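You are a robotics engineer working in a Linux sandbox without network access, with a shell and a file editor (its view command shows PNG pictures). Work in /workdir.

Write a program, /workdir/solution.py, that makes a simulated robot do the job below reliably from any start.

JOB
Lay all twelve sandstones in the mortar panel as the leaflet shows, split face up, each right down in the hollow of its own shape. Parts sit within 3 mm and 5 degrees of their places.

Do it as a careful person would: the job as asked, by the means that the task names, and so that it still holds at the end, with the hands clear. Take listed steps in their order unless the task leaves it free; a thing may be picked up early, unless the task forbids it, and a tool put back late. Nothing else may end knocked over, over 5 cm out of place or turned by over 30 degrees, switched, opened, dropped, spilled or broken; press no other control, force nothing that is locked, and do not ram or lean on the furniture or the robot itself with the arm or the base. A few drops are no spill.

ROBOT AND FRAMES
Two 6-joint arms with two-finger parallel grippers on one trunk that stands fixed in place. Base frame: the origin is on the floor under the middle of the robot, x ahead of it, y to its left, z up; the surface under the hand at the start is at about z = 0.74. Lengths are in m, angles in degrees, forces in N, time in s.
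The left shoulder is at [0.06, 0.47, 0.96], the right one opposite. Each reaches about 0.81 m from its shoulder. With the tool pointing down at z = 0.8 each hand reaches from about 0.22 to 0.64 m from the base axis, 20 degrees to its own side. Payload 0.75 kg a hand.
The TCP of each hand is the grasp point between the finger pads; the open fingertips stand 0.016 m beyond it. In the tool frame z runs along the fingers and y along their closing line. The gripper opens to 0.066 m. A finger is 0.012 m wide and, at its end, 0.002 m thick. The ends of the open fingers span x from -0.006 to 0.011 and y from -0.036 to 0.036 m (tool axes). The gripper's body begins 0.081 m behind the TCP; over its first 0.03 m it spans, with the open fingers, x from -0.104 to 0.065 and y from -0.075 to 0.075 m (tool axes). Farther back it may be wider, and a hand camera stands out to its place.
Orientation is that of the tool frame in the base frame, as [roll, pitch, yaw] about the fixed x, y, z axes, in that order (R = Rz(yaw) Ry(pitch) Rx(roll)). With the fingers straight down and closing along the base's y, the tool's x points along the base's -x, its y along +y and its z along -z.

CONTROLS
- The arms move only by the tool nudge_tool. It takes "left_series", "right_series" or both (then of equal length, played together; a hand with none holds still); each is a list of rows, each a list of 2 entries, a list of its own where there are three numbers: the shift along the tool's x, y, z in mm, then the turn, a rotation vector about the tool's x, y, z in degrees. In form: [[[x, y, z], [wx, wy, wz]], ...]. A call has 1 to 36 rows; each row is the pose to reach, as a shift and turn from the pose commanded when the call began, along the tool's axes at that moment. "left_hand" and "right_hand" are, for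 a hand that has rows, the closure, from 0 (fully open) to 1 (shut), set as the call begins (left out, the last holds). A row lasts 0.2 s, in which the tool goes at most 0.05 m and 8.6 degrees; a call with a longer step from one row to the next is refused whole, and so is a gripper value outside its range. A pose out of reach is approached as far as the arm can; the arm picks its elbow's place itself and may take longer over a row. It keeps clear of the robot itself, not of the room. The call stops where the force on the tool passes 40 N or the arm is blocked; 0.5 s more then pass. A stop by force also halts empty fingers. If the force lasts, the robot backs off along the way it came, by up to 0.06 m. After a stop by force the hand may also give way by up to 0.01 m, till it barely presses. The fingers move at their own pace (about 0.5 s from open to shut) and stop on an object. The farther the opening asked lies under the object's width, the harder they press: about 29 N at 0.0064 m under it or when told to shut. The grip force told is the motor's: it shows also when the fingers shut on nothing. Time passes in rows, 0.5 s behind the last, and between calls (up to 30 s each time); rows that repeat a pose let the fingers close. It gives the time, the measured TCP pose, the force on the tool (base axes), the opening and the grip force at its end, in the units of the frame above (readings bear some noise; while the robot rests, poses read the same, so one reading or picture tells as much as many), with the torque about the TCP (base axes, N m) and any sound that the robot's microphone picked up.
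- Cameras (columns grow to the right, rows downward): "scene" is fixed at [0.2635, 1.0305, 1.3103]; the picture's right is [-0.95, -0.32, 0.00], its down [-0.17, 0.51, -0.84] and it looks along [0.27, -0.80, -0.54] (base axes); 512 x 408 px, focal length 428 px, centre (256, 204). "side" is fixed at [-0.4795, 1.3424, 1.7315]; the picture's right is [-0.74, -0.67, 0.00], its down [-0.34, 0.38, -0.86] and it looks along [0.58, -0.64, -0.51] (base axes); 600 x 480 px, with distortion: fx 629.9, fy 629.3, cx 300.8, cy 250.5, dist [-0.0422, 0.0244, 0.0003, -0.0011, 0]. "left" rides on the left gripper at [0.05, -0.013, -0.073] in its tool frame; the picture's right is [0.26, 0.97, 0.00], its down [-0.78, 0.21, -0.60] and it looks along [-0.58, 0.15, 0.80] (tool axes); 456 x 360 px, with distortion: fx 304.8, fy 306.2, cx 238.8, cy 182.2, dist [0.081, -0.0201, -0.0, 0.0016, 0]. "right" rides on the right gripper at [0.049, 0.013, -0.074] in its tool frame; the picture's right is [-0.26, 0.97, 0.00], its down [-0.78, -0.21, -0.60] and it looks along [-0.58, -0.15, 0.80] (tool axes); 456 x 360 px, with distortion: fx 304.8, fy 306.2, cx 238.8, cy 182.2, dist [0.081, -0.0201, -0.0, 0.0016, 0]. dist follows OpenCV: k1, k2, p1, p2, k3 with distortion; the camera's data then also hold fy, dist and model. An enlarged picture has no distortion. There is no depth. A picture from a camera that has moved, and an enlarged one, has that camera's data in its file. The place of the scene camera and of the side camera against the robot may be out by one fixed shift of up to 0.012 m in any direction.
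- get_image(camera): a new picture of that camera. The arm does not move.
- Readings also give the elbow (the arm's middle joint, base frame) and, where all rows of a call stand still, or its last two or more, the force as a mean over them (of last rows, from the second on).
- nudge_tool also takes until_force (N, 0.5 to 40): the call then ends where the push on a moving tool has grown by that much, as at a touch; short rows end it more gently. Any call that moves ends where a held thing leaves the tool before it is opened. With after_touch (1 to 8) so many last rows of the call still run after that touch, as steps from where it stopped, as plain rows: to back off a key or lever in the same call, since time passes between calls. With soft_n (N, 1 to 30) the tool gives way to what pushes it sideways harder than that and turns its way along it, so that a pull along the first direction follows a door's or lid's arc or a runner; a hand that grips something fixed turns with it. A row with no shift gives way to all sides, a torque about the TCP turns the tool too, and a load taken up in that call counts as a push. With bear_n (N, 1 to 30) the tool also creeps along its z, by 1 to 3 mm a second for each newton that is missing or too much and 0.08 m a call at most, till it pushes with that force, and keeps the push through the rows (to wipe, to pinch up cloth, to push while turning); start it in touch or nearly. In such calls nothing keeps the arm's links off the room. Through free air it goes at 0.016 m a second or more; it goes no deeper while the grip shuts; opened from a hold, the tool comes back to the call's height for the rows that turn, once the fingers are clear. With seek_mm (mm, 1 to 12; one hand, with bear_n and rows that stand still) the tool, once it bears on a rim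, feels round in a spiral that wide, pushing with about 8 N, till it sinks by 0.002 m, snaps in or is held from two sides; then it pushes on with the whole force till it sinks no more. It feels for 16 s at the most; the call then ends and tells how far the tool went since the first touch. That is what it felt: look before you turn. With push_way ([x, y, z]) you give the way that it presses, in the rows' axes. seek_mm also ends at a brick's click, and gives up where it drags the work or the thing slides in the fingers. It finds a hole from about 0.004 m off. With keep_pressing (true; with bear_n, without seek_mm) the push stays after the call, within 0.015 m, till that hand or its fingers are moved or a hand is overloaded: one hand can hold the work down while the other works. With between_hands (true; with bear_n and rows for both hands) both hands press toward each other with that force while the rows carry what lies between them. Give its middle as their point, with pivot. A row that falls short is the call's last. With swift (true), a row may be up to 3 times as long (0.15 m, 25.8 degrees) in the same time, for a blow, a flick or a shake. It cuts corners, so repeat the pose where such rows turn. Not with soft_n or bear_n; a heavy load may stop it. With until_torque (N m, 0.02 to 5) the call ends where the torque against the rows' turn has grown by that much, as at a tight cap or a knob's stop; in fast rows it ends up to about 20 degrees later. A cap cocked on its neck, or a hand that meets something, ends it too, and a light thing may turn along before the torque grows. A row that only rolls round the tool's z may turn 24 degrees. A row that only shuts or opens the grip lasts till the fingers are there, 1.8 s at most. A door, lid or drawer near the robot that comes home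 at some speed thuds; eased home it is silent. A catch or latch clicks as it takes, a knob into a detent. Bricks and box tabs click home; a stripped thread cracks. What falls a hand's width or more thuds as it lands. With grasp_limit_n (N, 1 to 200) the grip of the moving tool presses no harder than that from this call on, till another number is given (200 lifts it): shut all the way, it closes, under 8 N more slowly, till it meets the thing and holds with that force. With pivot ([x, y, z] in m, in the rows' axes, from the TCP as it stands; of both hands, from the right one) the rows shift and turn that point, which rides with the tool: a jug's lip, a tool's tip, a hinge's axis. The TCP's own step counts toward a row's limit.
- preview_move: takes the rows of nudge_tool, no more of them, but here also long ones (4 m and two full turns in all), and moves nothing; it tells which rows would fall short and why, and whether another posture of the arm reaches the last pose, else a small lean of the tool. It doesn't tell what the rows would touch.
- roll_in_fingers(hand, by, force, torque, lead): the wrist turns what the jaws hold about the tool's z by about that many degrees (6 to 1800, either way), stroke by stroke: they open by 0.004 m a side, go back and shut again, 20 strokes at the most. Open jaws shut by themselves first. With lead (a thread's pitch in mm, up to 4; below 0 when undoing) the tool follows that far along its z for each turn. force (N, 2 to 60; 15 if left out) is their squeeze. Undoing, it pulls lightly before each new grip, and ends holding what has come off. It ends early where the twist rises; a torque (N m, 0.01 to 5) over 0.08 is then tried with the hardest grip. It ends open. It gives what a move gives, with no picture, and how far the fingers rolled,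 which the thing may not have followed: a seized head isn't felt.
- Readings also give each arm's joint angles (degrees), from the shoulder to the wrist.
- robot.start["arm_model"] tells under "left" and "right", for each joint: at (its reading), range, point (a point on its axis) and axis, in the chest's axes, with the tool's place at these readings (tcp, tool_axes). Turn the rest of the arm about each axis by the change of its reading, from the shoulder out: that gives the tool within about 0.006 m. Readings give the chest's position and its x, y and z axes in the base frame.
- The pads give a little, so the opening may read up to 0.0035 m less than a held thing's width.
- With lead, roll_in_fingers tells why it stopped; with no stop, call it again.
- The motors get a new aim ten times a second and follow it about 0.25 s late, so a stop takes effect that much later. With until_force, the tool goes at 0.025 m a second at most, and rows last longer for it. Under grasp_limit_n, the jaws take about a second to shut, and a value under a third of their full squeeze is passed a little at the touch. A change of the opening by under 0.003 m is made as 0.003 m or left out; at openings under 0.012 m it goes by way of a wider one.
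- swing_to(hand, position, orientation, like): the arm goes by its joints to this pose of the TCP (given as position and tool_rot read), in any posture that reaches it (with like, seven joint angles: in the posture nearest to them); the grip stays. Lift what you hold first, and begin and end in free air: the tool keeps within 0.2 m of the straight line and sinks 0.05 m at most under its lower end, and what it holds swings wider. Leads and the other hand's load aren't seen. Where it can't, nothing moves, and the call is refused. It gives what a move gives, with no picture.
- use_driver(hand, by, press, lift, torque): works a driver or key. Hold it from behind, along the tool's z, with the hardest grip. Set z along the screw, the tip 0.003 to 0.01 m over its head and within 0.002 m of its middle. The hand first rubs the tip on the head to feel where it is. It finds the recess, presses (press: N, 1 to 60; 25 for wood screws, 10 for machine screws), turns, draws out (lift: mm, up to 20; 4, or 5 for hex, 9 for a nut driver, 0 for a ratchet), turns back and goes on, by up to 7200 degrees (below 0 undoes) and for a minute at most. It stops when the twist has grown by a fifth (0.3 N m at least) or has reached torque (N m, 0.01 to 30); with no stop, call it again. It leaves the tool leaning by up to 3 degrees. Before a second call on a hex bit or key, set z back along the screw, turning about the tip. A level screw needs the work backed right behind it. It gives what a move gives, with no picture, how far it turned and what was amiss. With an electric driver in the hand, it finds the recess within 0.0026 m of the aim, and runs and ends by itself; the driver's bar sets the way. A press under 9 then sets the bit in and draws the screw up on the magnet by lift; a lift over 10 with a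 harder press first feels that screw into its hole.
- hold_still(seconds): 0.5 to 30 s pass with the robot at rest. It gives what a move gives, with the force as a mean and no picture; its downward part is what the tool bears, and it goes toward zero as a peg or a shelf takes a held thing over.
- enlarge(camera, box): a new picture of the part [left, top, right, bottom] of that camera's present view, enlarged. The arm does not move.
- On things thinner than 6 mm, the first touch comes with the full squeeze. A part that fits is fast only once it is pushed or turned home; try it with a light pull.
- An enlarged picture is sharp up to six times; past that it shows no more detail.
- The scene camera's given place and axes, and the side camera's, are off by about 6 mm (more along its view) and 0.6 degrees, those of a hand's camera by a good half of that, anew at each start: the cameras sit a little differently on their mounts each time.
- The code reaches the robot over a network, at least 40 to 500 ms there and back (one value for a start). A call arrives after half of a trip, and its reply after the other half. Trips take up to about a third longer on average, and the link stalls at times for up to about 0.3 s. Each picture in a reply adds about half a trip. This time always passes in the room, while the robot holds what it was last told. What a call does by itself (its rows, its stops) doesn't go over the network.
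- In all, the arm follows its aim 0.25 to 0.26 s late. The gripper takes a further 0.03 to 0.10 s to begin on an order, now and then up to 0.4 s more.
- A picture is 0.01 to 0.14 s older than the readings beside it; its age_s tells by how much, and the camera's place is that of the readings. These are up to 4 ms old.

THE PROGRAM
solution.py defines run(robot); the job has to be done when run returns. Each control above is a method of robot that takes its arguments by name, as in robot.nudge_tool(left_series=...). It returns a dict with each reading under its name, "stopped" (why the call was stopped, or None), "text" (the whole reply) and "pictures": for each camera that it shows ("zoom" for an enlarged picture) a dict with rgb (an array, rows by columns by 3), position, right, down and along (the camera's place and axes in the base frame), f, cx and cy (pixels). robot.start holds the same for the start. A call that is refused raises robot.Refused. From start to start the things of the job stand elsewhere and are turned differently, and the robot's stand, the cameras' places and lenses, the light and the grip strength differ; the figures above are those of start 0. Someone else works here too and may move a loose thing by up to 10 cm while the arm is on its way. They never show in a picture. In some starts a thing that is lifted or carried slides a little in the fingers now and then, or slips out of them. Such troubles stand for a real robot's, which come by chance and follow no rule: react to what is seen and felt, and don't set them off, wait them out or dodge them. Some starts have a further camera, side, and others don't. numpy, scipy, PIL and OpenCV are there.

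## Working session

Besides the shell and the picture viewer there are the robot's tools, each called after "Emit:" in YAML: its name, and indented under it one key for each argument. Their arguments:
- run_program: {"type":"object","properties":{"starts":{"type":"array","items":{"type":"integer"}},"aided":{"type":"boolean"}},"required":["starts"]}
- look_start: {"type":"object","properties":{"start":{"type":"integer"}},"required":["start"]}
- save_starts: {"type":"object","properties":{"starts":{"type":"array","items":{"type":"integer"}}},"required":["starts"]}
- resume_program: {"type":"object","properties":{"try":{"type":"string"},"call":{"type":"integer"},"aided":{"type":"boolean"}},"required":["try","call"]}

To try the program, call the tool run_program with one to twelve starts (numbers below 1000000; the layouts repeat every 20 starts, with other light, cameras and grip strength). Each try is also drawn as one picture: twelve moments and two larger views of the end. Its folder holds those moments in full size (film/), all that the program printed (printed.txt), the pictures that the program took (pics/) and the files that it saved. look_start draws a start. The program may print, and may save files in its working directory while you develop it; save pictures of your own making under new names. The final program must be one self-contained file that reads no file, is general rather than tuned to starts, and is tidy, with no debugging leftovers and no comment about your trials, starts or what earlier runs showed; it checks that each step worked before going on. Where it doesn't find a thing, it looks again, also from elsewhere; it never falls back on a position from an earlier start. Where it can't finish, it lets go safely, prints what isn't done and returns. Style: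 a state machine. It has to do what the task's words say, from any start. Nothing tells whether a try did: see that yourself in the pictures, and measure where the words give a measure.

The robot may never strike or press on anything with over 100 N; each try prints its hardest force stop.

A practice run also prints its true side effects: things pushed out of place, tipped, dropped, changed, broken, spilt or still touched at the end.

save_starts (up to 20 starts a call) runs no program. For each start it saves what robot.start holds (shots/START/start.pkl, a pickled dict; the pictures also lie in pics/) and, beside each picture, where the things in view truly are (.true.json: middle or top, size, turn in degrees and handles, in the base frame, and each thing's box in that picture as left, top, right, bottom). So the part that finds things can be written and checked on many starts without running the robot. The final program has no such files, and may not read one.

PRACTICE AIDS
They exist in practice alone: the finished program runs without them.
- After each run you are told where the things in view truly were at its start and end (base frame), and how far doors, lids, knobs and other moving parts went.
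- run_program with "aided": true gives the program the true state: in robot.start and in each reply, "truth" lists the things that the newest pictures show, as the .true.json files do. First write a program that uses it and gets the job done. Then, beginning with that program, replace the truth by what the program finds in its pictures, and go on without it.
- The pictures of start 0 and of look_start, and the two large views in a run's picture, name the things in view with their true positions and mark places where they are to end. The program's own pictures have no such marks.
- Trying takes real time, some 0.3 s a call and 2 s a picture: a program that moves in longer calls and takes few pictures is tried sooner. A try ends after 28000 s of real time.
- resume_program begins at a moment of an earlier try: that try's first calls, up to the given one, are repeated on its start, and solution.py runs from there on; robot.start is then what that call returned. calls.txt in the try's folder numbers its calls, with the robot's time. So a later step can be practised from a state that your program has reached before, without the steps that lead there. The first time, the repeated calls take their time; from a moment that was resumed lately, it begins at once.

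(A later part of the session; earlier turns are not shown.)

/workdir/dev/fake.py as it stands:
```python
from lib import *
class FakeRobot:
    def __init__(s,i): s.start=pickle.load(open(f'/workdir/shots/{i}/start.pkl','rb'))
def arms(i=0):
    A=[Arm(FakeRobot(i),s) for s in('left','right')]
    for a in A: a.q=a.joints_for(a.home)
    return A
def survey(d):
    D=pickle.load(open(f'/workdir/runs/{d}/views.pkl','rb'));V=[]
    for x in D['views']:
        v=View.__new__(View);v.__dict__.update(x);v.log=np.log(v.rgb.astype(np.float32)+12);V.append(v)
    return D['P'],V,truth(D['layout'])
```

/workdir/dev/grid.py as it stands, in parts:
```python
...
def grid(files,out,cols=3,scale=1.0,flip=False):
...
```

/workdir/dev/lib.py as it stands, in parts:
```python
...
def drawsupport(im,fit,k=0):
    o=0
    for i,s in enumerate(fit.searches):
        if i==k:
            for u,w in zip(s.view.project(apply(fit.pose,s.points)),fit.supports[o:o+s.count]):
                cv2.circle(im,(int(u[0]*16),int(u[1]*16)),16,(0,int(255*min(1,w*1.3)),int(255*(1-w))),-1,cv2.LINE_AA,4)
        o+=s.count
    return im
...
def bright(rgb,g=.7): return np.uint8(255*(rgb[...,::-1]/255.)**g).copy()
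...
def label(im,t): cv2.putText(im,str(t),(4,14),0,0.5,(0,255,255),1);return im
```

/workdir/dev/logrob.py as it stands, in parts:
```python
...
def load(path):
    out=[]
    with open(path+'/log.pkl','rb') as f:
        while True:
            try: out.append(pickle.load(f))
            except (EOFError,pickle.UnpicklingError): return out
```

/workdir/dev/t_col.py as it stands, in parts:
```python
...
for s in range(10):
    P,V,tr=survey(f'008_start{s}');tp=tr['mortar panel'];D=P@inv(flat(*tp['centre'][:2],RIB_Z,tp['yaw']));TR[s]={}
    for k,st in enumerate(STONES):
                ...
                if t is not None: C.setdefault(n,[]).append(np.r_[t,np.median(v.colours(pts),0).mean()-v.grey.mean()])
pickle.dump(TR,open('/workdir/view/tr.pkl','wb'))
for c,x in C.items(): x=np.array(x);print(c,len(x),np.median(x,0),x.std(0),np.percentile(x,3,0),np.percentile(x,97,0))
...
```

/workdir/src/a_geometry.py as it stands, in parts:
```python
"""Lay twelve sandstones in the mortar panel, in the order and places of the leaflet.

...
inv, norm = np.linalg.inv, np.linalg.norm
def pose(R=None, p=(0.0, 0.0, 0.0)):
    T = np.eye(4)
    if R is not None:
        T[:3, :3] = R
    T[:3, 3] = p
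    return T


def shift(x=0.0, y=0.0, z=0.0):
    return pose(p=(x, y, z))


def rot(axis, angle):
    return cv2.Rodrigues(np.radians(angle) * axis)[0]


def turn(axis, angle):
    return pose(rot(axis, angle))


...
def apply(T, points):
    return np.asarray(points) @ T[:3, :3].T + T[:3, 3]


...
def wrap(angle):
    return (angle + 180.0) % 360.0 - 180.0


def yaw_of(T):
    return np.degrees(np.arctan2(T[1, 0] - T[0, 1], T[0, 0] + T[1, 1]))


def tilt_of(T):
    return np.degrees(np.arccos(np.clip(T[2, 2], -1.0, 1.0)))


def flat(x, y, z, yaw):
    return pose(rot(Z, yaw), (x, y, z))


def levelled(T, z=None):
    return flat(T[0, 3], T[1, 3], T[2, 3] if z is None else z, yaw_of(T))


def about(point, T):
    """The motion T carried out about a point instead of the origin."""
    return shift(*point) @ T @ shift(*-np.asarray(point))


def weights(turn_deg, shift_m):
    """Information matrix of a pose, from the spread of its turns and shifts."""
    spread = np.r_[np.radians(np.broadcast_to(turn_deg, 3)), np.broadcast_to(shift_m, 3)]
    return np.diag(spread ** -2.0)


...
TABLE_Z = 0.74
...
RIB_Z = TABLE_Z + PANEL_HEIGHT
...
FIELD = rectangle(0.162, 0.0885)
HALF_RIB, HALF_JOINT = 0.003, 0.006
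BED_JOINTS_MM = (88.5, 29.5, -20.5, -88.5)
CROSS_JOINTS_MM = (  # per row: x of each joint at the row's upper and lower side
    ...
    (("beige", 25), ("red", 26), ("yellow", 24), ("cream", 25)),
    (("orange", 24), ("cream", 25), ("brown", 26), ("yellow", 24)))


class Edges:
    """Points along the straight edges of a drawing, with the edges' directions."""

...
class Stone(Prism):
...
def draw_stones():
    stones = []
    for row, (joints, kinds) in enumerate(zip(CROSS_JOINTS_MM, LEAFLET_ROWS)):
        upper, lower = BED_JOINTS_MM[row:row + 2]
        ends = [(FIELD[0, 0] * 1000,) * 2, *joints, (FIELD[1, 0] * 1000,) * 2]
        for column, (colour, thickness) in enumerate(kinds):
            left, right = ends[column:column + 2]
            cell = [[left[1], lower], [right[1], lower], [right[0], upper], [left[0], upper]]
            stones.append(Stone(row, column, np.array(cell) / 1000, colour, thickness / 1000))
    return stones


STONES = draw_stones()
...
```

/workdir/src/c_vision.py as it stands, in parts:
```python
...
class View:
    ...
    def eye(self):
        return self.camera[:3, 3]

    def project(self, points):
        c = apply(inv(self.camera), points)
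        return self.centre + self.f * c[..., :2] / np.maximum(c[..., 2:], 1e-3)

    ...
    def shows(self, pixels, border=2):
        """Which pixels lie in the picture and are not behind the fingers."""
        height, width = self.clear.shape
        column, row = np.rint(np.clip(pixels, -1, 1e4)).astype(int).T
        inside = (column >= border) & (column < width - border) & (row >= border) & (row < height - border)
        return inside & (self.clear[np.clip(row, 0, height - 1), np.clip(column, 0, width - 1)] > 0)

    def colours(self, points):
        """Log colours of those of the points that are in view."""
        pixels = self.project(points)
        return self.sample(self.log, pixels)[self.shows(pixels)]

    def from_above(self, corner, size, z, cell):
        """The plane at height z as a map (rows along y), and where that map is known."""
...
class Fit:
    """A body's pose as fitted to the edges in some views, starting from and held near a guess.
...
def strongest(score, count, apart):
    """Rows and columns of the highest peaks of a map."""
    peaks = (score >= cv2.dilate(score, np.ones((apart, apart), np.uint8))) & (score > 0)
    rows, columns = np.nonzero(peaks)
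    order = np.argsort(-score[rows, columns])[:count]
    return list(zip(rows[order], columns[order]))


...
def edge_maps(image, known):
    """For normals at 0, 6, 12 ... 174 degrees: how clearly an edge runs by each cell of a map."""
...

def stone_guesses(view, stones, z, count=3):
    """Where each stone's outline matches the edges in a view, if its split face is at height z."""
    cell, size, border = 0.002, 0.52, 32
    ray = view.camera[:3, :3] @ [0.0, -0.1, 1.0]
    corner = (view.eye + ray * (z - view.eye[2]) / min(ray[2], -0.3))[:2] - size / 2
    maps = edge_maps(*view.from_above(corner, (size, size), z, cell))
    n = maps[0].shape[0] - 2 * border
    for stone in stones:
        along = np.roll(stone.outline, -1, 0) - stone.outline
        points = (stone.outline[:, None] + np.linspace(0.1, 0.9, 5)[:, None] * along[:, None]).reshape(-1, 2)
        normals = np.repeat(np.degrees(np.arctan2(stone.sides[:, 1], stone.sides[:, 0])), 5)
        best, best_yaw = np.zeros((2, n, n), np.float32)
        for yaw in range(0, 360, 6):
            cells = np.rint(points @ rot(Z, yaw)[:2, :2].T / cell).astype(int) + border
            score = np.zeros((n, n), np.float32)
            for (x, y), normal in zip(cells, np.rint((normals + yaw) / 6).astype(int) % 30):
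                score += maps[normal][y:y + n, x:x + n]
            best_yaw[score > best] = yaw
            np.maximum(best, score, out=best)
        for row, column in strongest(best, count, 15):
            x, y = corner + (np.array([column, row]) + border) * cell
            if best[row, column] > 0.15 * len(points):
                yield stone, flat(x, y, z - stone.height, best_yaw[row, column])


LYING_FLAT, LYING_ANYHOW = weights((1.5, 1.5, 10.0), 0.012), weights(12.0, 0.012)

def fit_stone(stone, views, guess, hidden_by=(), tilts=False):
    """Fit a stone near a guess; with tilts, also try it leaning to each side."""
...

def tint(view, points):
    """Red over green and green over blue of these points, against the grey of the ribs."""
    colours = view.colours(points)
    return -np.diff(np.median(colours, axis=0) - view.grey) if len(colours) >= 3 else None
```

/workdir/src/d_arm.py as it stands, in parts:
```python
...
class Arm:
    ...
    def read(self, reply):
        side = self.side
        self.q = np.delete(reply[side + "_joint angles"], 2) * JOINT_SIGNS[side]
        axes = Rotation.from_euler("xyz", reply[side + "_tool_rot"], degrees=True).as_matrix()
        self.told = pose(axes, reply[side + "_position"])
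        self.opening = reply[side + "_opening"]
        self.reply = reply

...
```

```bash
cd /workdir; python - <<'E'
p='src/a_geometry.py';s=open(p).read()
s=s.replace('''    (("orange", 24), ("cream", 25), ("brown", 26), ("yellow", 24)))
''','''    (("orange", 24), ("cream", 25), ("brown", 26), ("yellow", 24)))
TINTS = {  # log of red over green, green over blue and brightness, against the grey of the ribs
    "brown": (0.18, 0.22, -0.59), "yellow": (0.14, 0.48, -0.18), "beige": (0.09, 0.21, -0.2),
    "orange": (0.31, 0.42, -0.4), "red": (0.4, 0.19, -0.52), "cream": (0.04, 0.145, 0.02)}
''')
s=s.replace("Stone(row, column, np.array(cell) / 1000, colour, thickness / 1000)","Stone(row, column, np.array(cell) / 1000, colour, thickness / 1000 + SPLIT_RISE)")
s=s.replace("HALF_RIB, HALF_JOINT = 0.003, 0.006\n","HALF_RIB, HALF_JOINT, SPLIT_RISE = 0.003, 0.006, 0.0006\n")
open(p,'w').write(s)
p='src/c_vision.py';s=open(p).read()
s=s[:s.index("def tint(view")]+'''def colour_error(stone, views, T):
    """How far the colour at a stone's split face is from its own; up to about 2 is usual."""
    samples = [view.colours(apply(T, stone.face)) - view.grey for view in views]
    samples = np.concatenate([np.zeros((0, 3)), *samples])
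    if len(samples) < 3:
        return np.inf
    tint = np.median(np.c_[-np.diff(samples), samples.mean(1)], axis=0)
    return norm((tint - TINTS[stone.colour]) / [0.025, 0.025, 0.2])


def showing(views, point):
    """The nearest few views that have this point in sight."""
    views = [view for view in views if view.shows(view.project(point + 0.02 * np.array([X, -X, Y, -Y]))).sum() > 1]
    return sorted(views, key=lambda view: norm(view.eye - point))[:4]


def recognise(views, stones, known, wanted_at, heights, hidden_by):
    """Fits of those of the stones that the views show at the places that wanted_at accepts.

    known: stones with their last poses; heights: those at which split faces are looked for.
    """
    guesses = []
    for stone, T in [*known, *(guess for view in views for z in heights for guess in stone_guesses(view, stones, z))]:
        fresh = not any(stone is other and norm(T[:3, 3] - U[:3, 3]) < 0.008 and T[:3, 0] @ U[:3, 0] > 0.97
                        for other, U in guesses)
        if fresh and wanted_at(T[:3, 3]) and colour_error(stone, showing(views, T[:3, 3]), T) < 4.0:
            guesses.append((stone, T))
    fits = []
    for stone, T in guesses:
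        near = showing(views, T[:3, 3])
        fit = fit_stone(stone, near, T, hidden_by)
        if fit.score < 0.68:
            fit = fit_stone(stone, near, T, hidden_by, tilts=True)
        fit.merit = fit.score - 0.015 * colour_error(stone, near, fit.pose) ** 2
        if fit.merit > 0.4 and TABLE_Z - 0.008 < fit.pose[2, 3] < RIB_Z + 0.04:
            fits.append(fit)
    found = {}
    for fit in sorted(fits, key=lambda fit: -fit.merit):
        if fit.body not in found and all(norm(fit.pose[:2, 3] - f.pose[:2, 3]) > 0.034 for f in found.values()):
            found[fit.body] = fit
    return found


'''
open(p,'w').write(s)
E
cd dev; cat > t_rec.py <<'E'
from fake import *
import time
TR=pickle.load(open('/workdir/view/tr.pkl','rb'))
for s in map(int,sys.argv[1:]):
    P,V,tr=survey(f'008_start{s}');tp=tr['mortar panel'];D=P@inv(flat(*tp['centre'][:2],RIB_Z,tp['yaw']))
    def judge(k,f):
        c=apply(D,tr[k]['centre']);d=norm(apply(f.pose,Z*.0125)-c)*1000
        dy=abs(wrap(yaw_of(f.pose)-yaw_of(TR[s][k]))) if k in TR[s] else 0
        return '%d:%.2f'%(k,f.merit)+('' if d<8 and dy<10 and abs(tilt_of(f.pose)-tr[k]['tilt'])<6 else '(BAD d%.0f y%.0f t%.0f/%d)'%(d,dy,tilt_of(f.pose),tr[k]['tilt']))
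    t=time.time();F=recognise([v for v in V if v.tag=='survey'],STONES,[],lambda p:.2<p[0]<.73,(.775,),[]);t=time.time()-t
    print(s,'%.0fs'%t,' '.join(judge(k,F[st]) if st in F else '%d:MISSING(t%d)'%(k,tr[k]['tilt']) for k,st in enumerate(STONES)))
    o=[]
    for k in range(12):
        W=[v for v in V if v.tag==k]
        if W:
            c=apply(D,tr[k]['centre']);F=recognise(W,STONES,[],lambda p:norm(p[:2]-c[:2])<.035,(c[2]+.012,),[])
            o.append(judge(k,F[STONES[k]]) if STONES[k] in F else '%d:MISSING(t%d) %s'%(k,tr[k]['tilt'],[(STONES.index(a),round(f.merit,2)) for a,f in F.items()]))
    print('    close',' '.join(o))
E
(python t_rec.py 0 1 2 3 4 > ../view/o1.txt &  python t_rec.py 5 6 7 8 9 > ../view/o2.txt; wait); cat ../view/o1.txt ../view/o2.txt
```

```text
0 5s 0:0.60 1:0.74 2:0.80 3:0.68 4:0.60 5:0.57 6:0.65 7:0.72 8:0.58 9:0.76 10:MISSING(t14) 11:MISSING(t17)
    close 0:0.80 3:0.79 6:0.79 9:0.77 10:0.60 11:0.56
1 5s 0:MISSING(t0) 1:0.58 2:0.70 3:0.57 4:0.54 5:0.49(BAD d4 y179 t9/0) 6:0.62 7:0.69 8:0.63 9:0.59(BAD d6 y1 t7/0) 10:0.55 11:MISSING(t0)
    close 2:0.75 3:0.62 5:0.78(BAD d5 y180 t0/0) 8:0.83 11:MISSING(t0) [(1, np.float64(0.44))]
2 5s 0:0.58 1:0.59(BAD d4 y1 t3/12) 2:0.73 3:0.55 4:0.69(BAD d739 y76 t4/0) 5:0.56 6:0.72 7:0.40(BAD d730 y73 t12/0) 8:0.64 9:0.73 10:0.60 11:0.73
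    close 1:0.77 4:0.74 7:0.68 10:0.82
3 5s 0:0.55 1:0.78 2:MISSING(t0) 3:0.59 4:0.68 5:0.62 6:0.76 7:0.75 8:0.57 9:0.69 10:MISSING(t16) 11:0.68
    close 0:0.67 3:0.77 6:0.77 9:0.77 10:0.77
4 5s 0:MISSING(t0) 1:0.61 2:0.74 3:0.64(BAD d4 y1 t7/0) 4:0.63 5:0.60 6:MISSING(t17) 7:0.75 8:0.61 9:0.62 10:MISSING(t0) 11:0.63
    close 2:0.71 5:0.76 6:0.75 8:0.79 11:0.56
5 6s 0:0.57 1:0.74 2:0.80 3:0.65 4:0.67 5:0.67 6:0.63 7:0.71 8:0.69 9:0.73 10:MISSING(t0) 11:0.65
    close 1:0.75 4:0.79 7:0.77 10:0.81
6 5s 0:MISSING(t16) 1:0.63 2:MISSING(t0) 3:0.59(BAD d2 y1 t7/0) 4:0.62 5:0.61 6:0.65 7:0.71 8:0.61 9:0.75 10:0.65 11:0.71
    close 0:0.67 3:0.65 4:0.68 6:0.80 9:0.73
7 5s 0:MISSING(t17) 1:0.79 2:MISSING(t0) 3:0.63 4:0.66 5:0.62 6:0.65 7:0.64 8:0.70(BAD d8 y0 t1/0) 9:0.62 10:0.65 11:0.66
    close 0:MISSING(t17) [] 1:0.73 2:0.78 5:0.77 6:0.77 8:0.81(BAD d9 y0 t0/0) 11:0.56
8 5s 0:MISSING(t0) 1:0.63 2:0.71 3:0.59 4:0.59 5:0.60 6:0.68 7:0.66(BAD d5 y1 t6/0) 8:0.61 9:0.65 10:MISSING(t16) 11:0.68
    close 1:0.81 4:0.77 7:0.74 10:0.70
9 6s 0:0.53 1:0.71 2:0.70 3:0.54 4:0.66 5:0.54 6:MISSING(t0) 7:0.69 8:0.65 9:0.70 10:MISSING(t0) 11:0.72
    close 0:0.80 3:0.81 6:0.73 9:0.70(BAD d11 y1 t1/0)
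```

```bash
cd /workdir/dev; python - <<'E'
from fake import *
TR=pickle.load(open('/workdir/view/tr.pkl','rb'));I=[]
for s,k in((1,11),(7,0),(0,10),(0,11),(4,11),(7,11),(1,5)):
    P,V,tr=survey(f'008_start{s}');st=STONES[k]
    W=[v for v in V if v.tag==k];f=fit_stone(st,W,TR[s][k],tilts=True)
    for i,v in enumerate(W): I.append(label(drawsupport(bright(v.rgb),f,i),(s,k,round(f.score,2),round(colour_error(st,W,f.pose),1),round(tilt_of(f.pose)))))
grid(I,'/workdir/view/a.png',4,.9)
E
```

```text
(no output)
```

View /workdir/view/a.png

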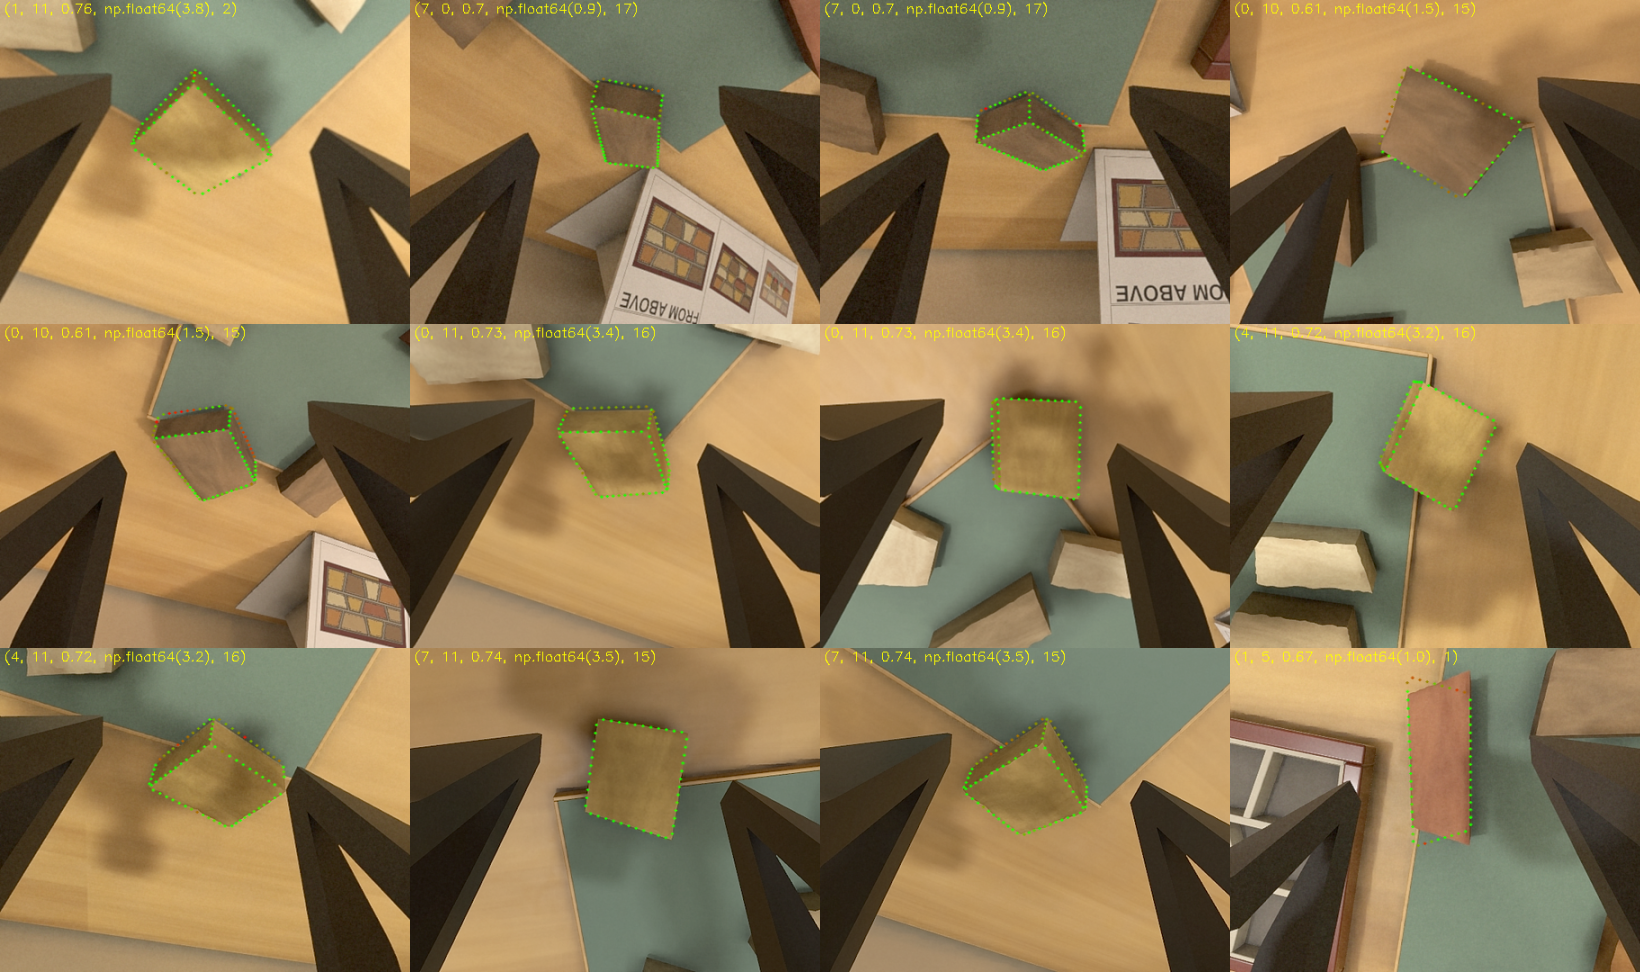

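```bash
cd /workdir/dev; python - <<'E'
from fake import *
TR=pickle.load(open('/workdir/view/tr.pkl','rb'));C={}
for s in range(10):
    P,V,tr=survey(f'008_start{s}')
    for k,T in TR[s].items():
        st=STONES[k]
        for v in V:
            if v.tag=='cal' or norm(v.eye-T[:3,3])>.5: continue
            c=v.colours(apply(T,st.face))
            if len(c)==12:
                c=c-v.grey;C.setdefault((k,v.tag!='survey'),[]).append(np.median(np.c_[-np.diff(c),c.mean(1)],0))
for k in sorted(C): x=np.array(C[k]);print(k,STONES[k[0]].colour,len(x),np.median(x,0).round(3),x.std(0),x.min(0),x.max(0))
E
```

```text
(0, False) brown 11 [ 0.17  0.22 -0.5 ] [0.01 0.01 0.07] [ 0.17  0.21 -0.67] [ 0.2   0.24 -0.39]
(0, True) brown 7 [ 0.19  0.22 -0.67] [0.01 0.01 0.06] [ 0.18  0.2  -0.69] [ 0.2   0.24 -0.51]
(1, False) yellow 15 [ 0.14  0.48 -0.16] [0.01 0.01 0.12] [ 0.12  0.46 -0.41] [ 0.17  0.51 -0.02]
(1, True) yellow 7 [ 0.15  0.47 -0.35] [0.01 0.01 0.1 ] [ 0.13  0.46 -0.46] [ 0.17  0.49 -0.17]
(2, False) beige 2 [ 0.1   0.22 -0.33] [0.02 0.02 0.14] [ 0.08  0.21 -0.47] [ 0.13  0.24 -0.19]
(2, True) beige 5 [ 0.1   0.22 -0.29] [0.01 0.01 0.14] [ 0.08  0.2  -0.42] [ 0.11  0.22 -0.07]
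(3, False) orange 21 [ 0.31  0.42 -0.4 ] [0.01 0.01 0.07] [ 0.29  0.39 -0.58] [ 0.33  0.44 -0.27]
(3, True) orange 9 [ 0.31  0.42 -0.48] [0.02 0.01 0.14] [ 0.29  0.39 -0.8 ] [ 0.35  0.44 -0.35]
(4, False) beige 25 [ 0.09  0.21 -0.17] [0.01 0.01 0.07] [ 0.08  0.2  -0.33] [ 0.11  0.23 -0.03]
(4, True) beige 9 [ 0.11  0.21 -0.24] [0.01 0.01 0.11] [ 0.08  0.2  -0.52] [ 0.12  0.23 -0.16]
(5, False) red 32 [ 0.4   0.19 -0.5 ] [0.01 0.01 0.06] [ 0.38  0.17 -0.67] [ 0.42  0.22 -0.41]
(5, True) red 4 [ 0.4   0.2  -0.63] [0.01 0.01 0.11] [ 0.39  0.18 -0.77] [ 0.41  0.2  -0.48]
(6, False) yellow 14 [ 0.12  0.47 -0.1 ] [0.01 0.01 0.05] [ 0.11  0.45 -0.19] [ 0.14  0.48 -0.03]
(6, True) yellow 12 [ 0.14  0.47 -0.21] [0.01 0.01 0.12] [ 0.13  0.45 -0.48] [ 0.17  0.51 -0.1 ]
(7, False) cream 14 [ 0.04  0.15 -0.05] [0.01 0.02 0.14] [ 0.03  0.13 -0.28] [0.08 0.2  0.16]
(7, True) cream 8 [ 0.05  0.16 -0.06] [0.01 0.02 0.11] [ 0.04  0.13 -0.27] [0.08 0.19 0.04]
(8, False) orange 20 [ 0.3   0.42 -0.39] [0.01 0.01 0.06] [ 0.28  0.4  -0.47] [ 0.32  0.45 -0.26]
(8, True) orange 5 [ 0.31  0.42 -0.41] [0.02 0.01 0.04] [ 0.29  0.41 -0.48] [ 0.34  0.45 -0.39]
(9, False) cream 17 [0.02 0.13 0.11] [0.02 0.02 0.08] [-0.05  0.1  -0.14] [0.05 0.16 0.19]
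(9, True) cream 6 [0.04 0.16 0.04] [0.01 0.02 0.17] [ 0.02  0.12 -0.28] [0.06 0.18 0.16]
(10, False) brown 5 [ 0.19  0.22 -0.59] [0.01 0.01 0.09] [ 0.17  0.2  -0.7 ] [ 0.19  0.24 -0.44]
(10, True) brown 8 [ 0.18  0.22 -0.66] [0.01 0.01 0.06] [ 0.16  0.2  -0.78] [ 0.2   0.24 -0.57]
(11, False) yellow 8 [ 0.16  0.49 -0.38] [0.02 0.01 0.14] [ 0.12  0.47 -0.56] [ 0.18  0.5  -0.13]
(11, True) yellow 8 [ 0.19  0.52 -0.63] [0.02 0.02 0.18] [ 0.14  0.48 -0.75] [ 0.21  0.54 -0.17]
```

```bash
cd /workdir; python - <<'E'
p='src/c_vision.py';s=open(p).read()
a=s.index("def stone_guesses(");b=s.index("LYING_FLAT, LYING_ANYHOW =")
s=s[:a]+'''def colour_error(colour, samples):
    """How far log colours (less the ribs' grey) are from a stone's; shade makes them warmer."""
    shade = samples.mean(-1) - TINTS[colour][2]
    hue = -np.diff(samples) - TINTS[colour][:2] + 0.08 * shade[..., None]
    return np.hypot(norm(hue, axis=-1) / 0.022, shade / np.where(shade < 0, 0.35, 0.15))


def face_error(stone, views, T):
    """The colour error of a stone's split face at pose T; up to about 2 is usual."""
    samples = np.concatenate([np.zeros((0, 3)), *(view.colours(apply(T, stone.face)) - view.grey for view in views)])
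    return colour_error(stone.colour, np.median(samples, axis=0)) if len(samples) >= 3 else np.inf


def stone_guesses(view, stones, z):
    """Where each stone's outline and colour match a view, if its split face is at height z."""
    cell, size, border = 0.002, 0.6, 32
    ray = view.camera[:3, :3] @ [0.0, -0.1, 1.0]
    corner = (view.eye + ray * (z - view.eye[2]) / min(ray[2], -0.3))[:2] - size / 2
    image, known = view.from_above(corner, (size, size), z, cell)
    maps, smooth = edge_maps(image, known), cv2.blur(image, (3, 3)) - view.grey
    n, yaws = len(image) - 2 * border, np.arange(0, 360, 6)
    for stone in stones:
        alike = np.float32(known & (colour_error(stone.colour, smooth) < 3.0))
        alike = cv2.blur(alike, (13, 13))[border:-border, border:-border]
        if alike.max() < 0.4:
            continue
        along = np.roll(stone.outline, -1, 0) - stone.outline
        points = (stone.outline[:, None] + np.linspace(0.1, 0.9, 5)[:, None] * along[:, None]).reshape(-1, 2)
        normals = np.repeat(np.degrees(np.arctan2(stone.sides[:, 1], stone.sides[:, 0])), 5)
        scores = np.zeros((len(yaws), n, n), np.float32)
        for score, yaw in zip(scores, yaws):
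            cells = np.rint(points @ rot(Z, yaw)[:2, :2].T / cell).astype(int) + border
            for (x, y), normal in zip(cells, np.rint((normals + yaw) / 6).astype(int) % 30):
                score += maps[normal][y:y + n, x:x + n]
        scores *= np.clip(2.0 * alike - 0.4, 0.0, 1.0) / len(points)
        for row, column in strongest(scores.max(0), 3, 21):
            top, left = max(row - 6, 0), max(column - 6, 0)
            patch = scores[:, top:row + 7, left:column + 7]
            by_yaw = patch.max((1, 2))
            for _ in range(3):
                k = by_yaw.argmax()
                if by_yaw[k] > 0.08:
                    dy, dx = np.unravel_index(patch[k].argmax(), patch[k].shape)
                    x, y = corner + (np.array([left + dx, top + dy]) + border) * cell
                    yield stone, flat(x, y, z - stone.height, yaws[k])
                by_yaw[abs(wrap(yaws - yaws[k])) < 30] = 0.0


'''+s[b:]
a=s.index("def colour_error(stone, views, T)");b=s.index("def showing(")
s=s[:a]+s[b:]
s=s.replace("colour_error(stone, showing(","face_error(stone, showing(").replace("colour_error(stone, near","face_error(stone, near")
open(p,'w').write(s)
E
cd dev; (python t_rec.py 0 1 2 3 4 > ../view/o1.txt &  python t_rec.py 5 6 7 8 9 > ../view/o2.txt; wait); cat ../view/o1.txt ../view/o2.txt
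```

```text
0 27s 0:0.56 1:0.72 2:0.81 3:0.70 4:0.61 5:0.58 6:0.65 7:0.72 8:0.58 9:0.75 10:0.45(BAD d8 y98 t12/14) 11:0.68(BAD d9 y79 t16/17)
    close 0:0.80 3:0.79 6:0.79 9:0.77 10:0.62 11:0.71
1 32s 0:0.53 1:0.57 2:0.70 3:0.58 4:0.54 5:0.50(BAD d18 y1 t6/0) 6:0.63 7:0.70 8:0.63 9:0.59(BAD d6 y1 t7/0) 10:0.55 11:0.63
    close 2:0.76 3:0.54 5:0.79(BAD d5 y180 t0/0) 8:0.82 11:0.68
2 24s 0:0.57 1:0.58(BAD d4 y1 t3/12) 2:0.73 3:0.55 4:0.65 5:0.56 6:0.72 7:0.70 8:0.64 9:0.72 10:0.60 11:0.75
    close 1:0.78 4:0.74 7:0.75 10:0.81
3 26s 0:0.55 1:0.78 2:MISSING(t0) 3:0.60 4:0.71(BAD d656 y99 t1/0) 5:0.61 6:0.75 7:0.78 8:0.56 9:0.69 10:0.64 11:0.67
    close 0:0.67 3:0.74 6:0.75 9:0.80 10:0.76
4 24s 0:0.55 1:0.61 2:0.78 3:0.63(BAD d4 y1 t7/0) 4:0.63 5:0.60 6:0.67 7:0.78 8:0.61 9:0.65 10:0.55 11:0.52(BAD d4 y178 t26/17)
    close 2:0.71 5:0.76 6:0.71 8:0.79 11:0.68
5 29s 0:0.57 1:0.74 2:0.80 3:0.65 4:0.67 5:0.66 6:0.63 7:0.70 8:0.69 9:0.73 10:0.65 11:0.67
    close 1:0.75 4:0.79 7:0.78 10:0.77
6 30s 0:0.49(BAD d515 y4 t20/16) 1:0.63 2:0.48(BAD d14 y179 t0/0) 3:0.59(BAD d2 y0 t6/0) 4:0.63 5:0.60 6:0.65 7:0.71 8:0.58 9:0.75 10:0.65 11:0.75
    close 0:0.67 3:0.72 4:0.70 6:0.81 9:0.76
7 27s 0:0.49(BAD d228 y47 t7/17) 1:0.77 2:0.60(BAD d743 y171 t12/0) 3:0.62 4:0.66(BAD d748 y119 t6/0) 5:0.62 6:0.65 7:0.64 8:0.69(BAD d8 y0 t1/0) 9:0.62 10:0.65 11:0.65
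    close 0:MISSING(t17) [(10, np.float64(0.64))] 1:0.68 2:0.80 5:0.77 6:0.76 8:0.78(BAD d9 y0 t0/0) 11:0.70
8 23s 0:0.51 1:0.64 2:0.76 3:0.60 4:0.59 5:0.60 6:0.69 7:0.66(BAD d5 y1 t6/0) 8:0.61 9:0.65 10:0.55 11:0.71
    close 1:0.80 4:0.76 7:0.80 10:0.68
9 38s 0:0.53(BAD d17 y89 t4/0) 1:0.70 2:0.69 3:0.54 4:0.65 5:0.54 6:0.72 7:0.72 8:0.63 9:0.71 10:0.55 11:0.71
    close 0:0.80 3:0.81 6:0.74 9:0.70(BAD d11 y1 t1/0)
```

```bash
cd /workdir; python - <<'E'
p='src/c_vision.py';s=open(p).read()
a=s.index("def stone_guesses(");b=s.index("LYING_FLAT, LYING_ANYHOW =")
s=s[:a]+'''def outline_scores(stone, maps, box, yaws, cell):
    """How well a stone's outline matches the edge maps, for each yaw and each cell of a box."""
    left, top, width, height = box
    along = np.roll(stone.outline, -1, 0) - stone.outline
    points = (stone.outline[:, None] + np.linspace(0.1, 0.9, 5)[:, None] * along[:, None]).reshape(-1, 2)
    normals = np.repeat(np.degrees(np.arctan2(stone.sides[:, 1], stone.sides[:, 0])), 5)
    scores = np.zeros((len(yaws), height, width), np.float32)
    for score, yaw in zip(scores, yaws):
        cells = np.rint(points @ rot(Z, yaw)[:2, :2].T / cell).astype(int) + [left, top]
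        for (x, y), normal in zip(cells, np.rint((normals + yaw) / 6).astype(int) % 30):
            score += maps[normal][y:y + height, x:x + width]
    return scores / len(points)


def stone_guesses(view, stones, z):
    """Poses at which stones match the patches of their colour, if their split faces are at height z."""
    cell, size, border, yaws = 0.002, 0.6, 32, np.arange(0, 360, 6)
    ray = view.camera[:3, :3] @ [0.0, -0.1, 1.0]
    corner = (view.eye + ray * (z - view.eye[2]) / min(ray[2], -0.3))[:2] - size / 2
    image, known = view.from_above(corner, (size, size), z, cell)
    maps, smooth = edge_maps(image, known), cv2.blur(image, (3, 3)) - view.grey
    for colour in TINTS:
        alike = cv2.blur(np.float32(known & (colour_error(colour, smooth) < 3.0)), (11, 11))
        patches = np.pad(np.uint8(alike > 0.6)[border:-border, border:-border], border)
        for *box, area in cv2.connectedComponentsWithStats(patches)[2][1:]:
            left, top, width, height = box
            for stone in (stone for stone in stones if stone.colour == colour and area > 25):
                scores = outline_scores(stone, maps, box, yaws, cell) * patches[top:top + height, left:left + width]
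                for _ in range(3):
                    k, row, column = np.unravel_index(scores.argmax(), scores.shape)
                    if scores[k, row, column] > 0.1:
                        x, y = corner + np.array([left + column, top + row]) * cell
                        yield stone, flat(x, y, z - stone.height, yaws[k])
                    near = np.s_[max(row - 12, 0):row + 13, max(column - 12, 0):column + 13]
                    scores[(abs(wrap(yaws - yaws[k])) < 30, *near)] = 0.0


'''+s[b:]
a=s.index("LYING_FLAT, LYING_ANYHOW =")
s=s[:a]+'''def showing(views, point):
    """The nearest few views that have this point in sight."""
    views = [view for view in views if view.shows(view.project(point + 0.02 * np.array([X, -X, Y, -Y]))).sum() > 1]
    return sorted(views, key=lambda view: norm(view.eye - point))[:3]


def fit_stone(stone, views, guess, hidden_by, level=False):
    """Fit a loose stone near a guess, and rate the fit by its edges and colour."""
    views = showing(views, apply(guess, stone.height * Z))
    hold = weights((0.3, 0.3, 10.0) if level else 12.0, 0.012)
    fit = Fit(stone, views, guess, hold, (0.009, 0.005, 0.0025), hidden_by)
    fit.merit = fit.score - 0.015 * min(face_error(stone, views, fit.pose), 9.0) ** 2 + 0.03 * level
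    if not TABLE_Z - 0.008 < fit.pose[2, 3] < RIB_Z + 0.04:
        fit.merit = 0.0
    return fit


def leaning_fits(fits, stones, views, hidden_by):
    """Fits that suppose a stone to lean, starting from the best level fits at its place."""
    leans = [np.eye(4), *(turn(axis, angle) for axis in (X, Y) for angle in (-20.0, 20.0))]
    fits = [fit_stone(fit.body, views, levelled(fit.pose) @ about(fit.body.height * Z, lean), hidden_by)
            for fit in fits[:3] for lean in leans]
    best = max(fits, key=lambda fit: fit.merit)
    if tilt_of(best.pose) > 7.0 and best.merit > 0.4:
        face = best.pose @ shift(z=best.body.height)
        fits += [fit_stone(stone, views, face @ flat(0.0, 0.0, -stone.height, yaw), hidden_by)
                 for stone in stones if face_error(stone, views, best.pose) < 3.0 for yaw in range(0, 360, 30)]
    return fits


def recognise(views, stones, known, wanted_at, heights, hidden_by):
    """Fits of those of the stones that the views show at the places that wanted_at accepts.

    known: stones with their last poses; heights: those at which split faces are looked for.
    """
    guesses = []
    for stone, T in [*known, *(guess for view in views for z in heights for guess in stone_guesses(view, stones, z))]:
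        if wanted_at(T[:3, 3]) and not any(stone is other and norm(T[:3, 3] - U[:3, 3]) < 0.008
                                           and T[:3, 0] @ U[:3, 0] > 0.97 for other, U in guesses):
            guesses.append((stone, T))
    fits = [fit_stone(stone, views, T, hidden_by, level=tilt_of(T) < 1.0) for stone, T in guesses]
    rest = sorted((fit for fit in fits if fit.merit > 0.3), key=lambda fit: -fit.merit)
    while rest:
        here = [fit for fit in rest if norm(fit.pose[:2, 3] - rest[0].pose[:2, 3]) < 0.034]
        rest = [fit for fit in rest if fit not in here]
        if here[0].merit < 0.76:
            fits += leaning_fits(here, stones, views, hidden_by)
    found = {}
    for fit in sorted(fits, key=lambda fit: -fit.merit):
        if fit.merit > 0.45 and fit.body not in found and wanted_at(fit.pose[:3, 3]) and all(
                norm(fit.pose[:2, 3] - other.pose[:2, 3]) > 0.034 for other in found.values()):
            found[fit.body] = fit
    return found


'''
open(p,'w').write(s)
E
cd dev; (python t_rec.py 0 1 2 3 4 > ../view/o1.txt &  python t_rec.py 5 6 7 8 9 > ../view/o2.txt; wait); cat ../view/o1.txt ../view/o2.txt
```

```text
0 7s 0:0.59 1:0.73 2:0.85 3:0.72 4:0.61 5:0.63 6:0.68 7:0.73 8:0.62 9:0.77 10:0.68 11:MISSING(t17)
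    close 0:0.83 3:0.76 6:0.80 9:0.79 10:0.63 11:0.70
1 9s 0:0.54 1:0.66(BAD d273 y78 t7/0) 2:0.72 3:0.57 4:0.57 5:0.52(BAD d3 y180 t0/0) 6:0.63 7:0.72 8:0.64 9:0.59(BAD d6 y1 t7/0) 10:0.56 11:0.45(BAD d278 y73 t0/0)
    close 2:0.79 3:0.54 5:0.82(BAD d5 y180 t0/0) 8:0.84 11:0.69
2 7s 0:0.62 1:0.65(BAD d4 y1 t0/12) 2:0.77 3:0.56 4:0.67 5:0.59 6:0.75 7:0.71 8:0.66 9:0.74 10:0.62 11:0.76
    close 1:0.78 4:0.76 7:0.76 10:0.84
3 9s 0:0.60 1:0.78 2:MISSING(t0) 3:0.65 4:0.71(BAD d673 y25 t8/0) 5:0.65 6:0.74 7:0.78 8:0.58 9:0.78 10:0.64 11:0.67
    close 0:0.66 3:0.76 6:0.75 9:0.81 10:0.76
4 7s 0:0.58 1:0.71 2:0.78 3:0.71 4:0.66 5:0.63 6:0.66 7:0.79 8:0.64 9:0.70 10:0.62 11:0.49(BAD d9 y168 t32/17)
    close 2:0.74 5:0.79 6:0.70 8:0.81 11:MISSING(t17) [(1, np.float64(0.57))]
5 9s 0:0.61 1:0.75 2:0.82 3:0.69 4:0.69 5:0.73 6:0.60 7:0.71 8:0.71 9:0.74 10:0.59(BAD d6 y1 t9/0) 11:0.68
    close 1:0.75 4:0.79 7:0.80 10:0.80
6 11s 0:0.63 1:0.71 2:0.78 3:0.59(BAD d2 y0 t6/0) 4:0.62 5:0.63 6:0.66 7:0.71 8:0.61 9:0.76 10:0.66 11:0.76
    close 0:0.67 3:0.75 4:0.71 6:0.81 9:0.78
7 10s 0:0.49(BAD d246 y134 t25/17) 1:0.76 2:0.63 3:0.64 4:0.64 5:0.67 6:0.64 7:0.75 8:0.70(BAD d8 y0 t2/0) 9:0.72 10:0.68 11:0.65
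    close 0:0.57(BAD d31 y103 t21/17) 1:0.70 2:0.79 5:0.76 6:0.76 8:0.78(BAD d9 y1 t0/0) 11:0.70
8 6s 0:0.58(BAD d109 y167 t20/0) 1:0.64 2:0.79 3:0.62 4:0.62 5:0.63 6:0.79 7:0.66(BAD d5 y0 t6/0) 8:0.63 9:0.66 10:MISSING(t16) 11:0.71
    close 1:0.78 4:0.77 7:0.82 10:0.68
9 9s 0:0.62 1:0.69 2:0.71 3:0.53 4:0.67 5:0.63 6:0.76 7:0.73 8:0.69 9:0.73 10:0.61(BAD d27 y0 t3/0) 11:0.74
    close 0:0.83 3:0.79 6:0.75 9:0.78
```

```bash
cd /workdir; python - <<'E'
p='src/c_vision.py';s=open(p).read()
a=s.index("def fit_stone(")
s=s[:a]+'''def fit_stone(stone, views, guess, hidden_by, level=False, reaches=(0.009, 0.005, 0.0025)):
    """Fit a loose stone near a guess, and rate the fit by its edges and colour."""
    views = showing(views, apply(guess, stone.height * Z))
    fit = Fit(stone, views, guess, weights((0.3, 0.3, 10.0) if level else 12.0, 0.012), reaches, hidden_by)
    fit.merit = fit.score - 0.015 * min(face_error(stone, views, fit.pose), 9.0) ** 2 + 0.03 * level
    if not TABLE_Z - 0.008 < fit.pose[2, 3] < RIB_Z + 0.04:
        fit.merit = 0.0
    return fit


def best_first(fits):
    return sorted(fits, key=lambda fit: -fit.merit)


def leaning_fits(fit, stones, views, hidden_by):
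    """Try every stone of about the right colour at a fit's place, turned and leaning every way."""
    face = levelled(fit.pose @ shift(z=fit.body.height))
    leans = [np.eye(4), *(turn(rot(Z, way) @ X, 18.0) for way in range(0, 360, 72))]
    rough = [fit_stone(stone, views, face @ lean @ flat(0.0, 0.0, -stone.height, yaw), hidden_by, reaches=(0.012,))
             for stone in stones if face_error(stone, views, fit.pose) < 3.0
             for lean in leans for yaw in range(0, 360, 30)]
    return [fit_stone(fit.body, views, fit.pose, hidden_by) for fit in best_first(rough)[:12]]


def recognise(views, stones, known, wanted_at, heights, hidden_by, thorough):
    """Find stones in views, at the places that wanted_at accepts.

    known: stones with their last poses; heights: those at which split faces are looked for.
    Returns the Fit of each stone found, and the best Fit at each place that looks like a stone.
    """
    guesses = []
    for stone, T in [*known, *(guess for view in views for z in heights for guess in stone_guesses(view, stones, z))]:
        if wanted_at(T[:3, 3]) and not any(stone is other and norm(T[:3, 3] - U[:3, 3]) < 0.008
                                           and T[:3, 0] @ U[:3, 0] > 0.97 for other, U in guesses):
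            guesses.append((stone, T))
    fits = [fit_stone(stone, views, T, hidden_by, level=tilt_of(T) < 1.0) for stone, T in guesses]
    places, rest = [], best_first(fit for fit in fits if fit.merit > 0.25)
    while rest:
        here = [fit for fit in rest if norm(fit.pose[:2, 3] - rest[0].pose[:2, 3]) < 0.034]
        rest = [fit for fit in rest if fit not in here]
        more = [fit_stone(fit.body, views, fit.pose, hidden_by) for fit in here[:3]]
        best = best_first(here + more)[0]
        if thorough and best.merit < 0.75:
            more += leaning_fits(best, stones, views, hidden_by)
        fits += more
        places.append(best_first(here + more)[0])
    found = {}
    for fit in best_first(fits):
        if fit.merit > 0.5 and fit.body not in found and wanted_at(fit.pose[:3, 3]) and all(
                norm(fit.pose[:2, 3] - other.pose[:2, 3]) > 0.034 for other in found.values()):
            found[fit.body] = fit
    return found, places


'''
open(p,'w').write(s)
p='dev/t_rec.py';s=open(p).read()
s=s.replace("F=recognise([v for v in V if v.tag=='survey'],STONES,[],lambda p:.2<p[0]<.73,(.775,),[]);t=time.time()-t","F,PL=recognise([v for v in V if v.tag=='survey'],STONES,[],lambda p:.2<p[0]<.73,(.775,),[],False);t=time.time()-t\n    C=np.array([apply(D,tr[k]['centre'])[:2] for k in range(12)]);dist=np.array([norm(C-f.pose[:2,3],axis=1) for f in PL]);print('    places',len(PL),'uncovered',np.nonzero(dist.min(0)>.03)[0],'junk',[(f.body.colour,round(float(f.merit),2),f.pose[:2,3].round(2).tolist()) for f,d in zip(PL,dist) if d.min()>.03])")
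s=s.replace("F=recognise(W,STONES,[],lambda p:norm(p[:2]-c[:2])<.035,(c[2]+.012,),[])","t=time.time();F,_=recognise(W,STONES,[],lambda p:norm(p[:2]-c[:2])<.04,(c[2]+.012,),[],True);o.append('[%.0fs]'%(time.time()-t))")
open(p,'w').write(s)
E
cd dev; (python t_rec.py 0 1 2 3 4 > ../view/o1.txt &  python t_rec.py 5 6 7 8 9 > ../view/o2.txt; wait); cat ../view/o1.txt ../view/o2.txt
```

```text
    places 16 uncovered [] junk [('brown', 0.38, [0.43, 0.36]), ('yellow', 0.3, [0.71, -0.08]), ('beige', 0.34, [0.31, 0.15]), ('brown', 0.29, [0.64, -0.25])]
0 5s 0:0.58 1:0.73 2:0.85 3:0.72 4:0.61 5:0.63 6:0.68 7:0.72 8:0.62 9:0.77 10:MISSING(t14) 11:MISSING(t17)
    close [0s] 0:0.83 [0s] 3:0.79 [0s] 6:0.80 [0s] 9:0.79 [1s] 10:MISSING(t14) [(0, np.float64(0.61))] [2s] 11:0.57
    places 21 uncovered [] junk [('brown', 0.46, [0.42, 0.38]), ('brown', 0.4, [0.59, 0.36]), ('brown', 0.4, [0.42, -0.01]), ('brown', 0.4, [0.39, 0.08]), ('brown', 0.38, [0.46, 0.38]), ('yellow', 0.34, [0.7, -0.07]), ('beige', 0.29, [0.4, 0.17]), ('yellow', 0.28, [0.7, -0.27]), ('yellow', 0.28, [0.7, -0.11])]
1 6s 0:0.54 1:0.57 2:0.72 3:0.52(BAD d4 y1 t15/24) 4:0.57 5:0.52(BAD d3 y180 t0/0) 6:0.64(BAD d208 y77 t6/0) 7:0.72 8:0.64 9:0.59(BAD d6 y1 t7/0) 10:0.56 11:MISSING(t0)
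    close [0s] 2:0.79 [1s] 3:0.55(BAD d18 y92 t11/24) [0s] 5:0.82(BAD d5 y180 t0/0) [0s] 8:0.84 [1s] 11:0.68
    places 18 uncovered [] junk [('red', 0.48, [0.53, -0.04]), ('brown', 0.31, [0.41, -0.02]), ('brown', 0.31, [0.45, 0.4]), ('yellow', 0.3, [0.68, -0.07]), ('brown', 0.33, [0.47, -0.02]), ('brown', 0.28, [0.44, -0.31])]
2 4s 0:0.62 1:0.68 2:0.74 3:0.55(BAD d7 y0 t7/0) 4:0.66 5:0.59 6:0.74 7:0.71 8:0.66 9:0.74 10:0.62 11:0.75
    close [0s] 1:0.78 [0s] 4:0.76 [1s] 7:0.76 [0s] 10:0.84
    places 24 uncovered [] junk [('beige', 0.69, [0.48, 0.41]), ('brown', 0.43, [0.48, 0.27]), ('brown', 0.41, [0.39, -0.02]), ('beige', 0.37, [0.33, 0.02]), ('beige', 0.36, [0.37, 0.43]), ('yellow', 0.41, [0.69, 0.56]), ('brown', 0.34, [0.44, -0.01]), ('brown', 0.3, [0.44, 0.26]), ('yellow', 0.3, [0.68, -0.06]), ('brown', 0.3, [0.62, -0.07]), ('beige', 0.28, [0.37, 0.47]), ('yellow', 0.26, [0.73, -0.15])]
3 5s 0:0.60 1:0.79 2:MISSING(t0) 3:0.65 4:0.69 5:0.65 6:0.74 7:0.78 8:0.58 9:0.76 10:0.63 11:0.67
    close [1s] 0:0.67 [1s] 3:0.77 [2s] 6:0.74 [0s] 9:0.81 [1s] 10:0.76
    places 19 uncovered [] junk [('red', 0.43, [0.54, -0.07]), ('brown', 0.37, [0.41, -0.0]), ('yellow', 0.33, [0.63, 0.91]), ('beige', 0.35, [0.59, 0.41]), ('yellow', 0.29, [0.73, -0.1]), ('yellow', 0.34, [0.7, -0.07])]
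4 4s 0:0.58 1:0.71 2:0.78 3:0.62 4:0.66 5:0.63 6:0.65 7:0.79 8:0.64 9:0.70 10:0.62 11:MISSING(t17)
    close [2s] 2:0.74 [0s] 5:0.79 [1s] 6:0.72 [0s] 8:0.81 [1s] 11:MISSING(t17) [(1, np.float64(0.57))]
    places 16 uncovered [] junk [('beige', 0.48, [0.43, 0.42]), ('beige', 0.43, [0.56, 0.38]), ('yellow', 0.32, [0.59, -0.3])]
5 5s 0:0.61 1:0.73 2:0.81 3:0.69 4:0.69 5:0.73 6:0.60 7:0.71 8:0.71 9:0.74 10:0.58 11:0.67
    close [2s] 1:0.75 [0s] 4:0.79 [0s] 7:0.80 [0s] 10:0.80
    places 28 uncovered [] junk [('brown', 0.43, [0.49, -0.06]), ('brown', 0.44, [0.48, 0.31]), ('beige', 0.41, [0.51, 0.32]), ('brown', 0.4, [0.43, -0.05]), ('brown', 0.42, [0.72, 0.0]), ('beige', 0.35, [0.65, -0.16]), ('cream', 0.37, [0.53, 0.37]), ('beige', 0.4, [0.71, 0.04]), ('yellow', 0.31, [0.68, 0.53]), ('beige', 0.3, [0.39, -0.0]), ('brown', 0.3, [0.58, 0.32]), ('yellow', 0.3, [0.69, -0.07]), ('yellow', 0.3, [0.68, -0.3]), ('yellow', 0.27, [0.62, 0.09]), ('yellow', 0.26, [0.61, 0.03])]
6 6s 0:MISSING(t16) 1:0.71 2:0.78 3:0.58 4:0.61 5:0.63 6:0.64 7:0.71 8:0.61 9:0.75 10:0.66 11:0.76
    close [1s] 0:0.67 [0s] 3:0.75 [2s] 4:0.68 [0s] 6:0.81 [0s] 9:0.78
    places 19 uncovered [] junk [('brown', 0.45, [0.44, -0.06]), ('beige', 0.43, [0.56, 0.32]), ('brown', 0.42, [0.4, 0.04]), ('cream', 0.39, [0.72, 0.0]), ('beige', 0.38, [0.53, 0.36]), ('cream', 0.37, [0.53, 0.42]), ('brown', 0.39, [0.68, -0.11])]
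7 4s 0:MISSING(t17) 1:0.77 2:0.63 3:0.63 4:0.64 5:0.67 6:0.64 7:0.75 8:0.69(BAD d8 y0 t2/0) 9:0.72 10:0.68 11:0.53(BAD d10 y0 t15/16)
    close [2s] 0:0.59(BAD d3 y177 t8/17) [2s] 1:0.69 [0s] 2:0.79 [0s] 5:0.76 [0s] 6:0.76 [0s] 8:0.78(BAD d9 y1 t0/0) [2s] 11:0.70
    places 16 uncovered [] junk [('beige', 0.51, [0.54, 0.37]), ('brown', 0.42, [0.43, -0.06]), ('brown', 0.31, [0.49, -0.06]), ('brown', 0.27, [0.69, -0.13])]
8 4s 0:0.57 1:0.64 2:0.78 3:0.61 4:0.62 5:0.63 6:0.79 7:0.66 8:0.63 9:0.66 10:MISSING(t16) 11:0.71
    close [0s] 1:0.80 [0s] 4:0.77 [0s] 7:0.82 [1s] 10:0.68
    places 26 uncovered [] junk [('beige', 0.48, [0.58, 0.36]), ('brown', 0.42, [0.44, 0.38]), ('red', 0.47, [0.52, -0.06]), ('brown', 0.43, [0.71, 0.09]), ('yellow', 0.4, [0.61, 0.09]), ('brown', 0.38, [0.42, -0.02]), ('orange', 0.39, [0.43, -0.27]), ('beige', 0.35, [0.39, 0.01]), ('yellow', 0.35, [0.62, 0.03]), ('yellow', 0.34, [0.71, 0.52]), ('yellow', 0.29, [0.65, -0.31]), ('beige', 0.28, [0.37, -0.09]), ('yellow', 0.28, [0.65, 0.66]), ('yellow', 0.27, [0.62, 0.13])]
9 7s 0:0.62 1:0.67 2:0.71 3:0.52 4:0.67 5:0.63 6:0.76 7:0.72 8:0.69 9:0.73 10:0.60 11:0.73
    close [0s] 0:0.83 [0s] 3:0.82 [1s] 6:0.73 [0s] 9:0.78
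```

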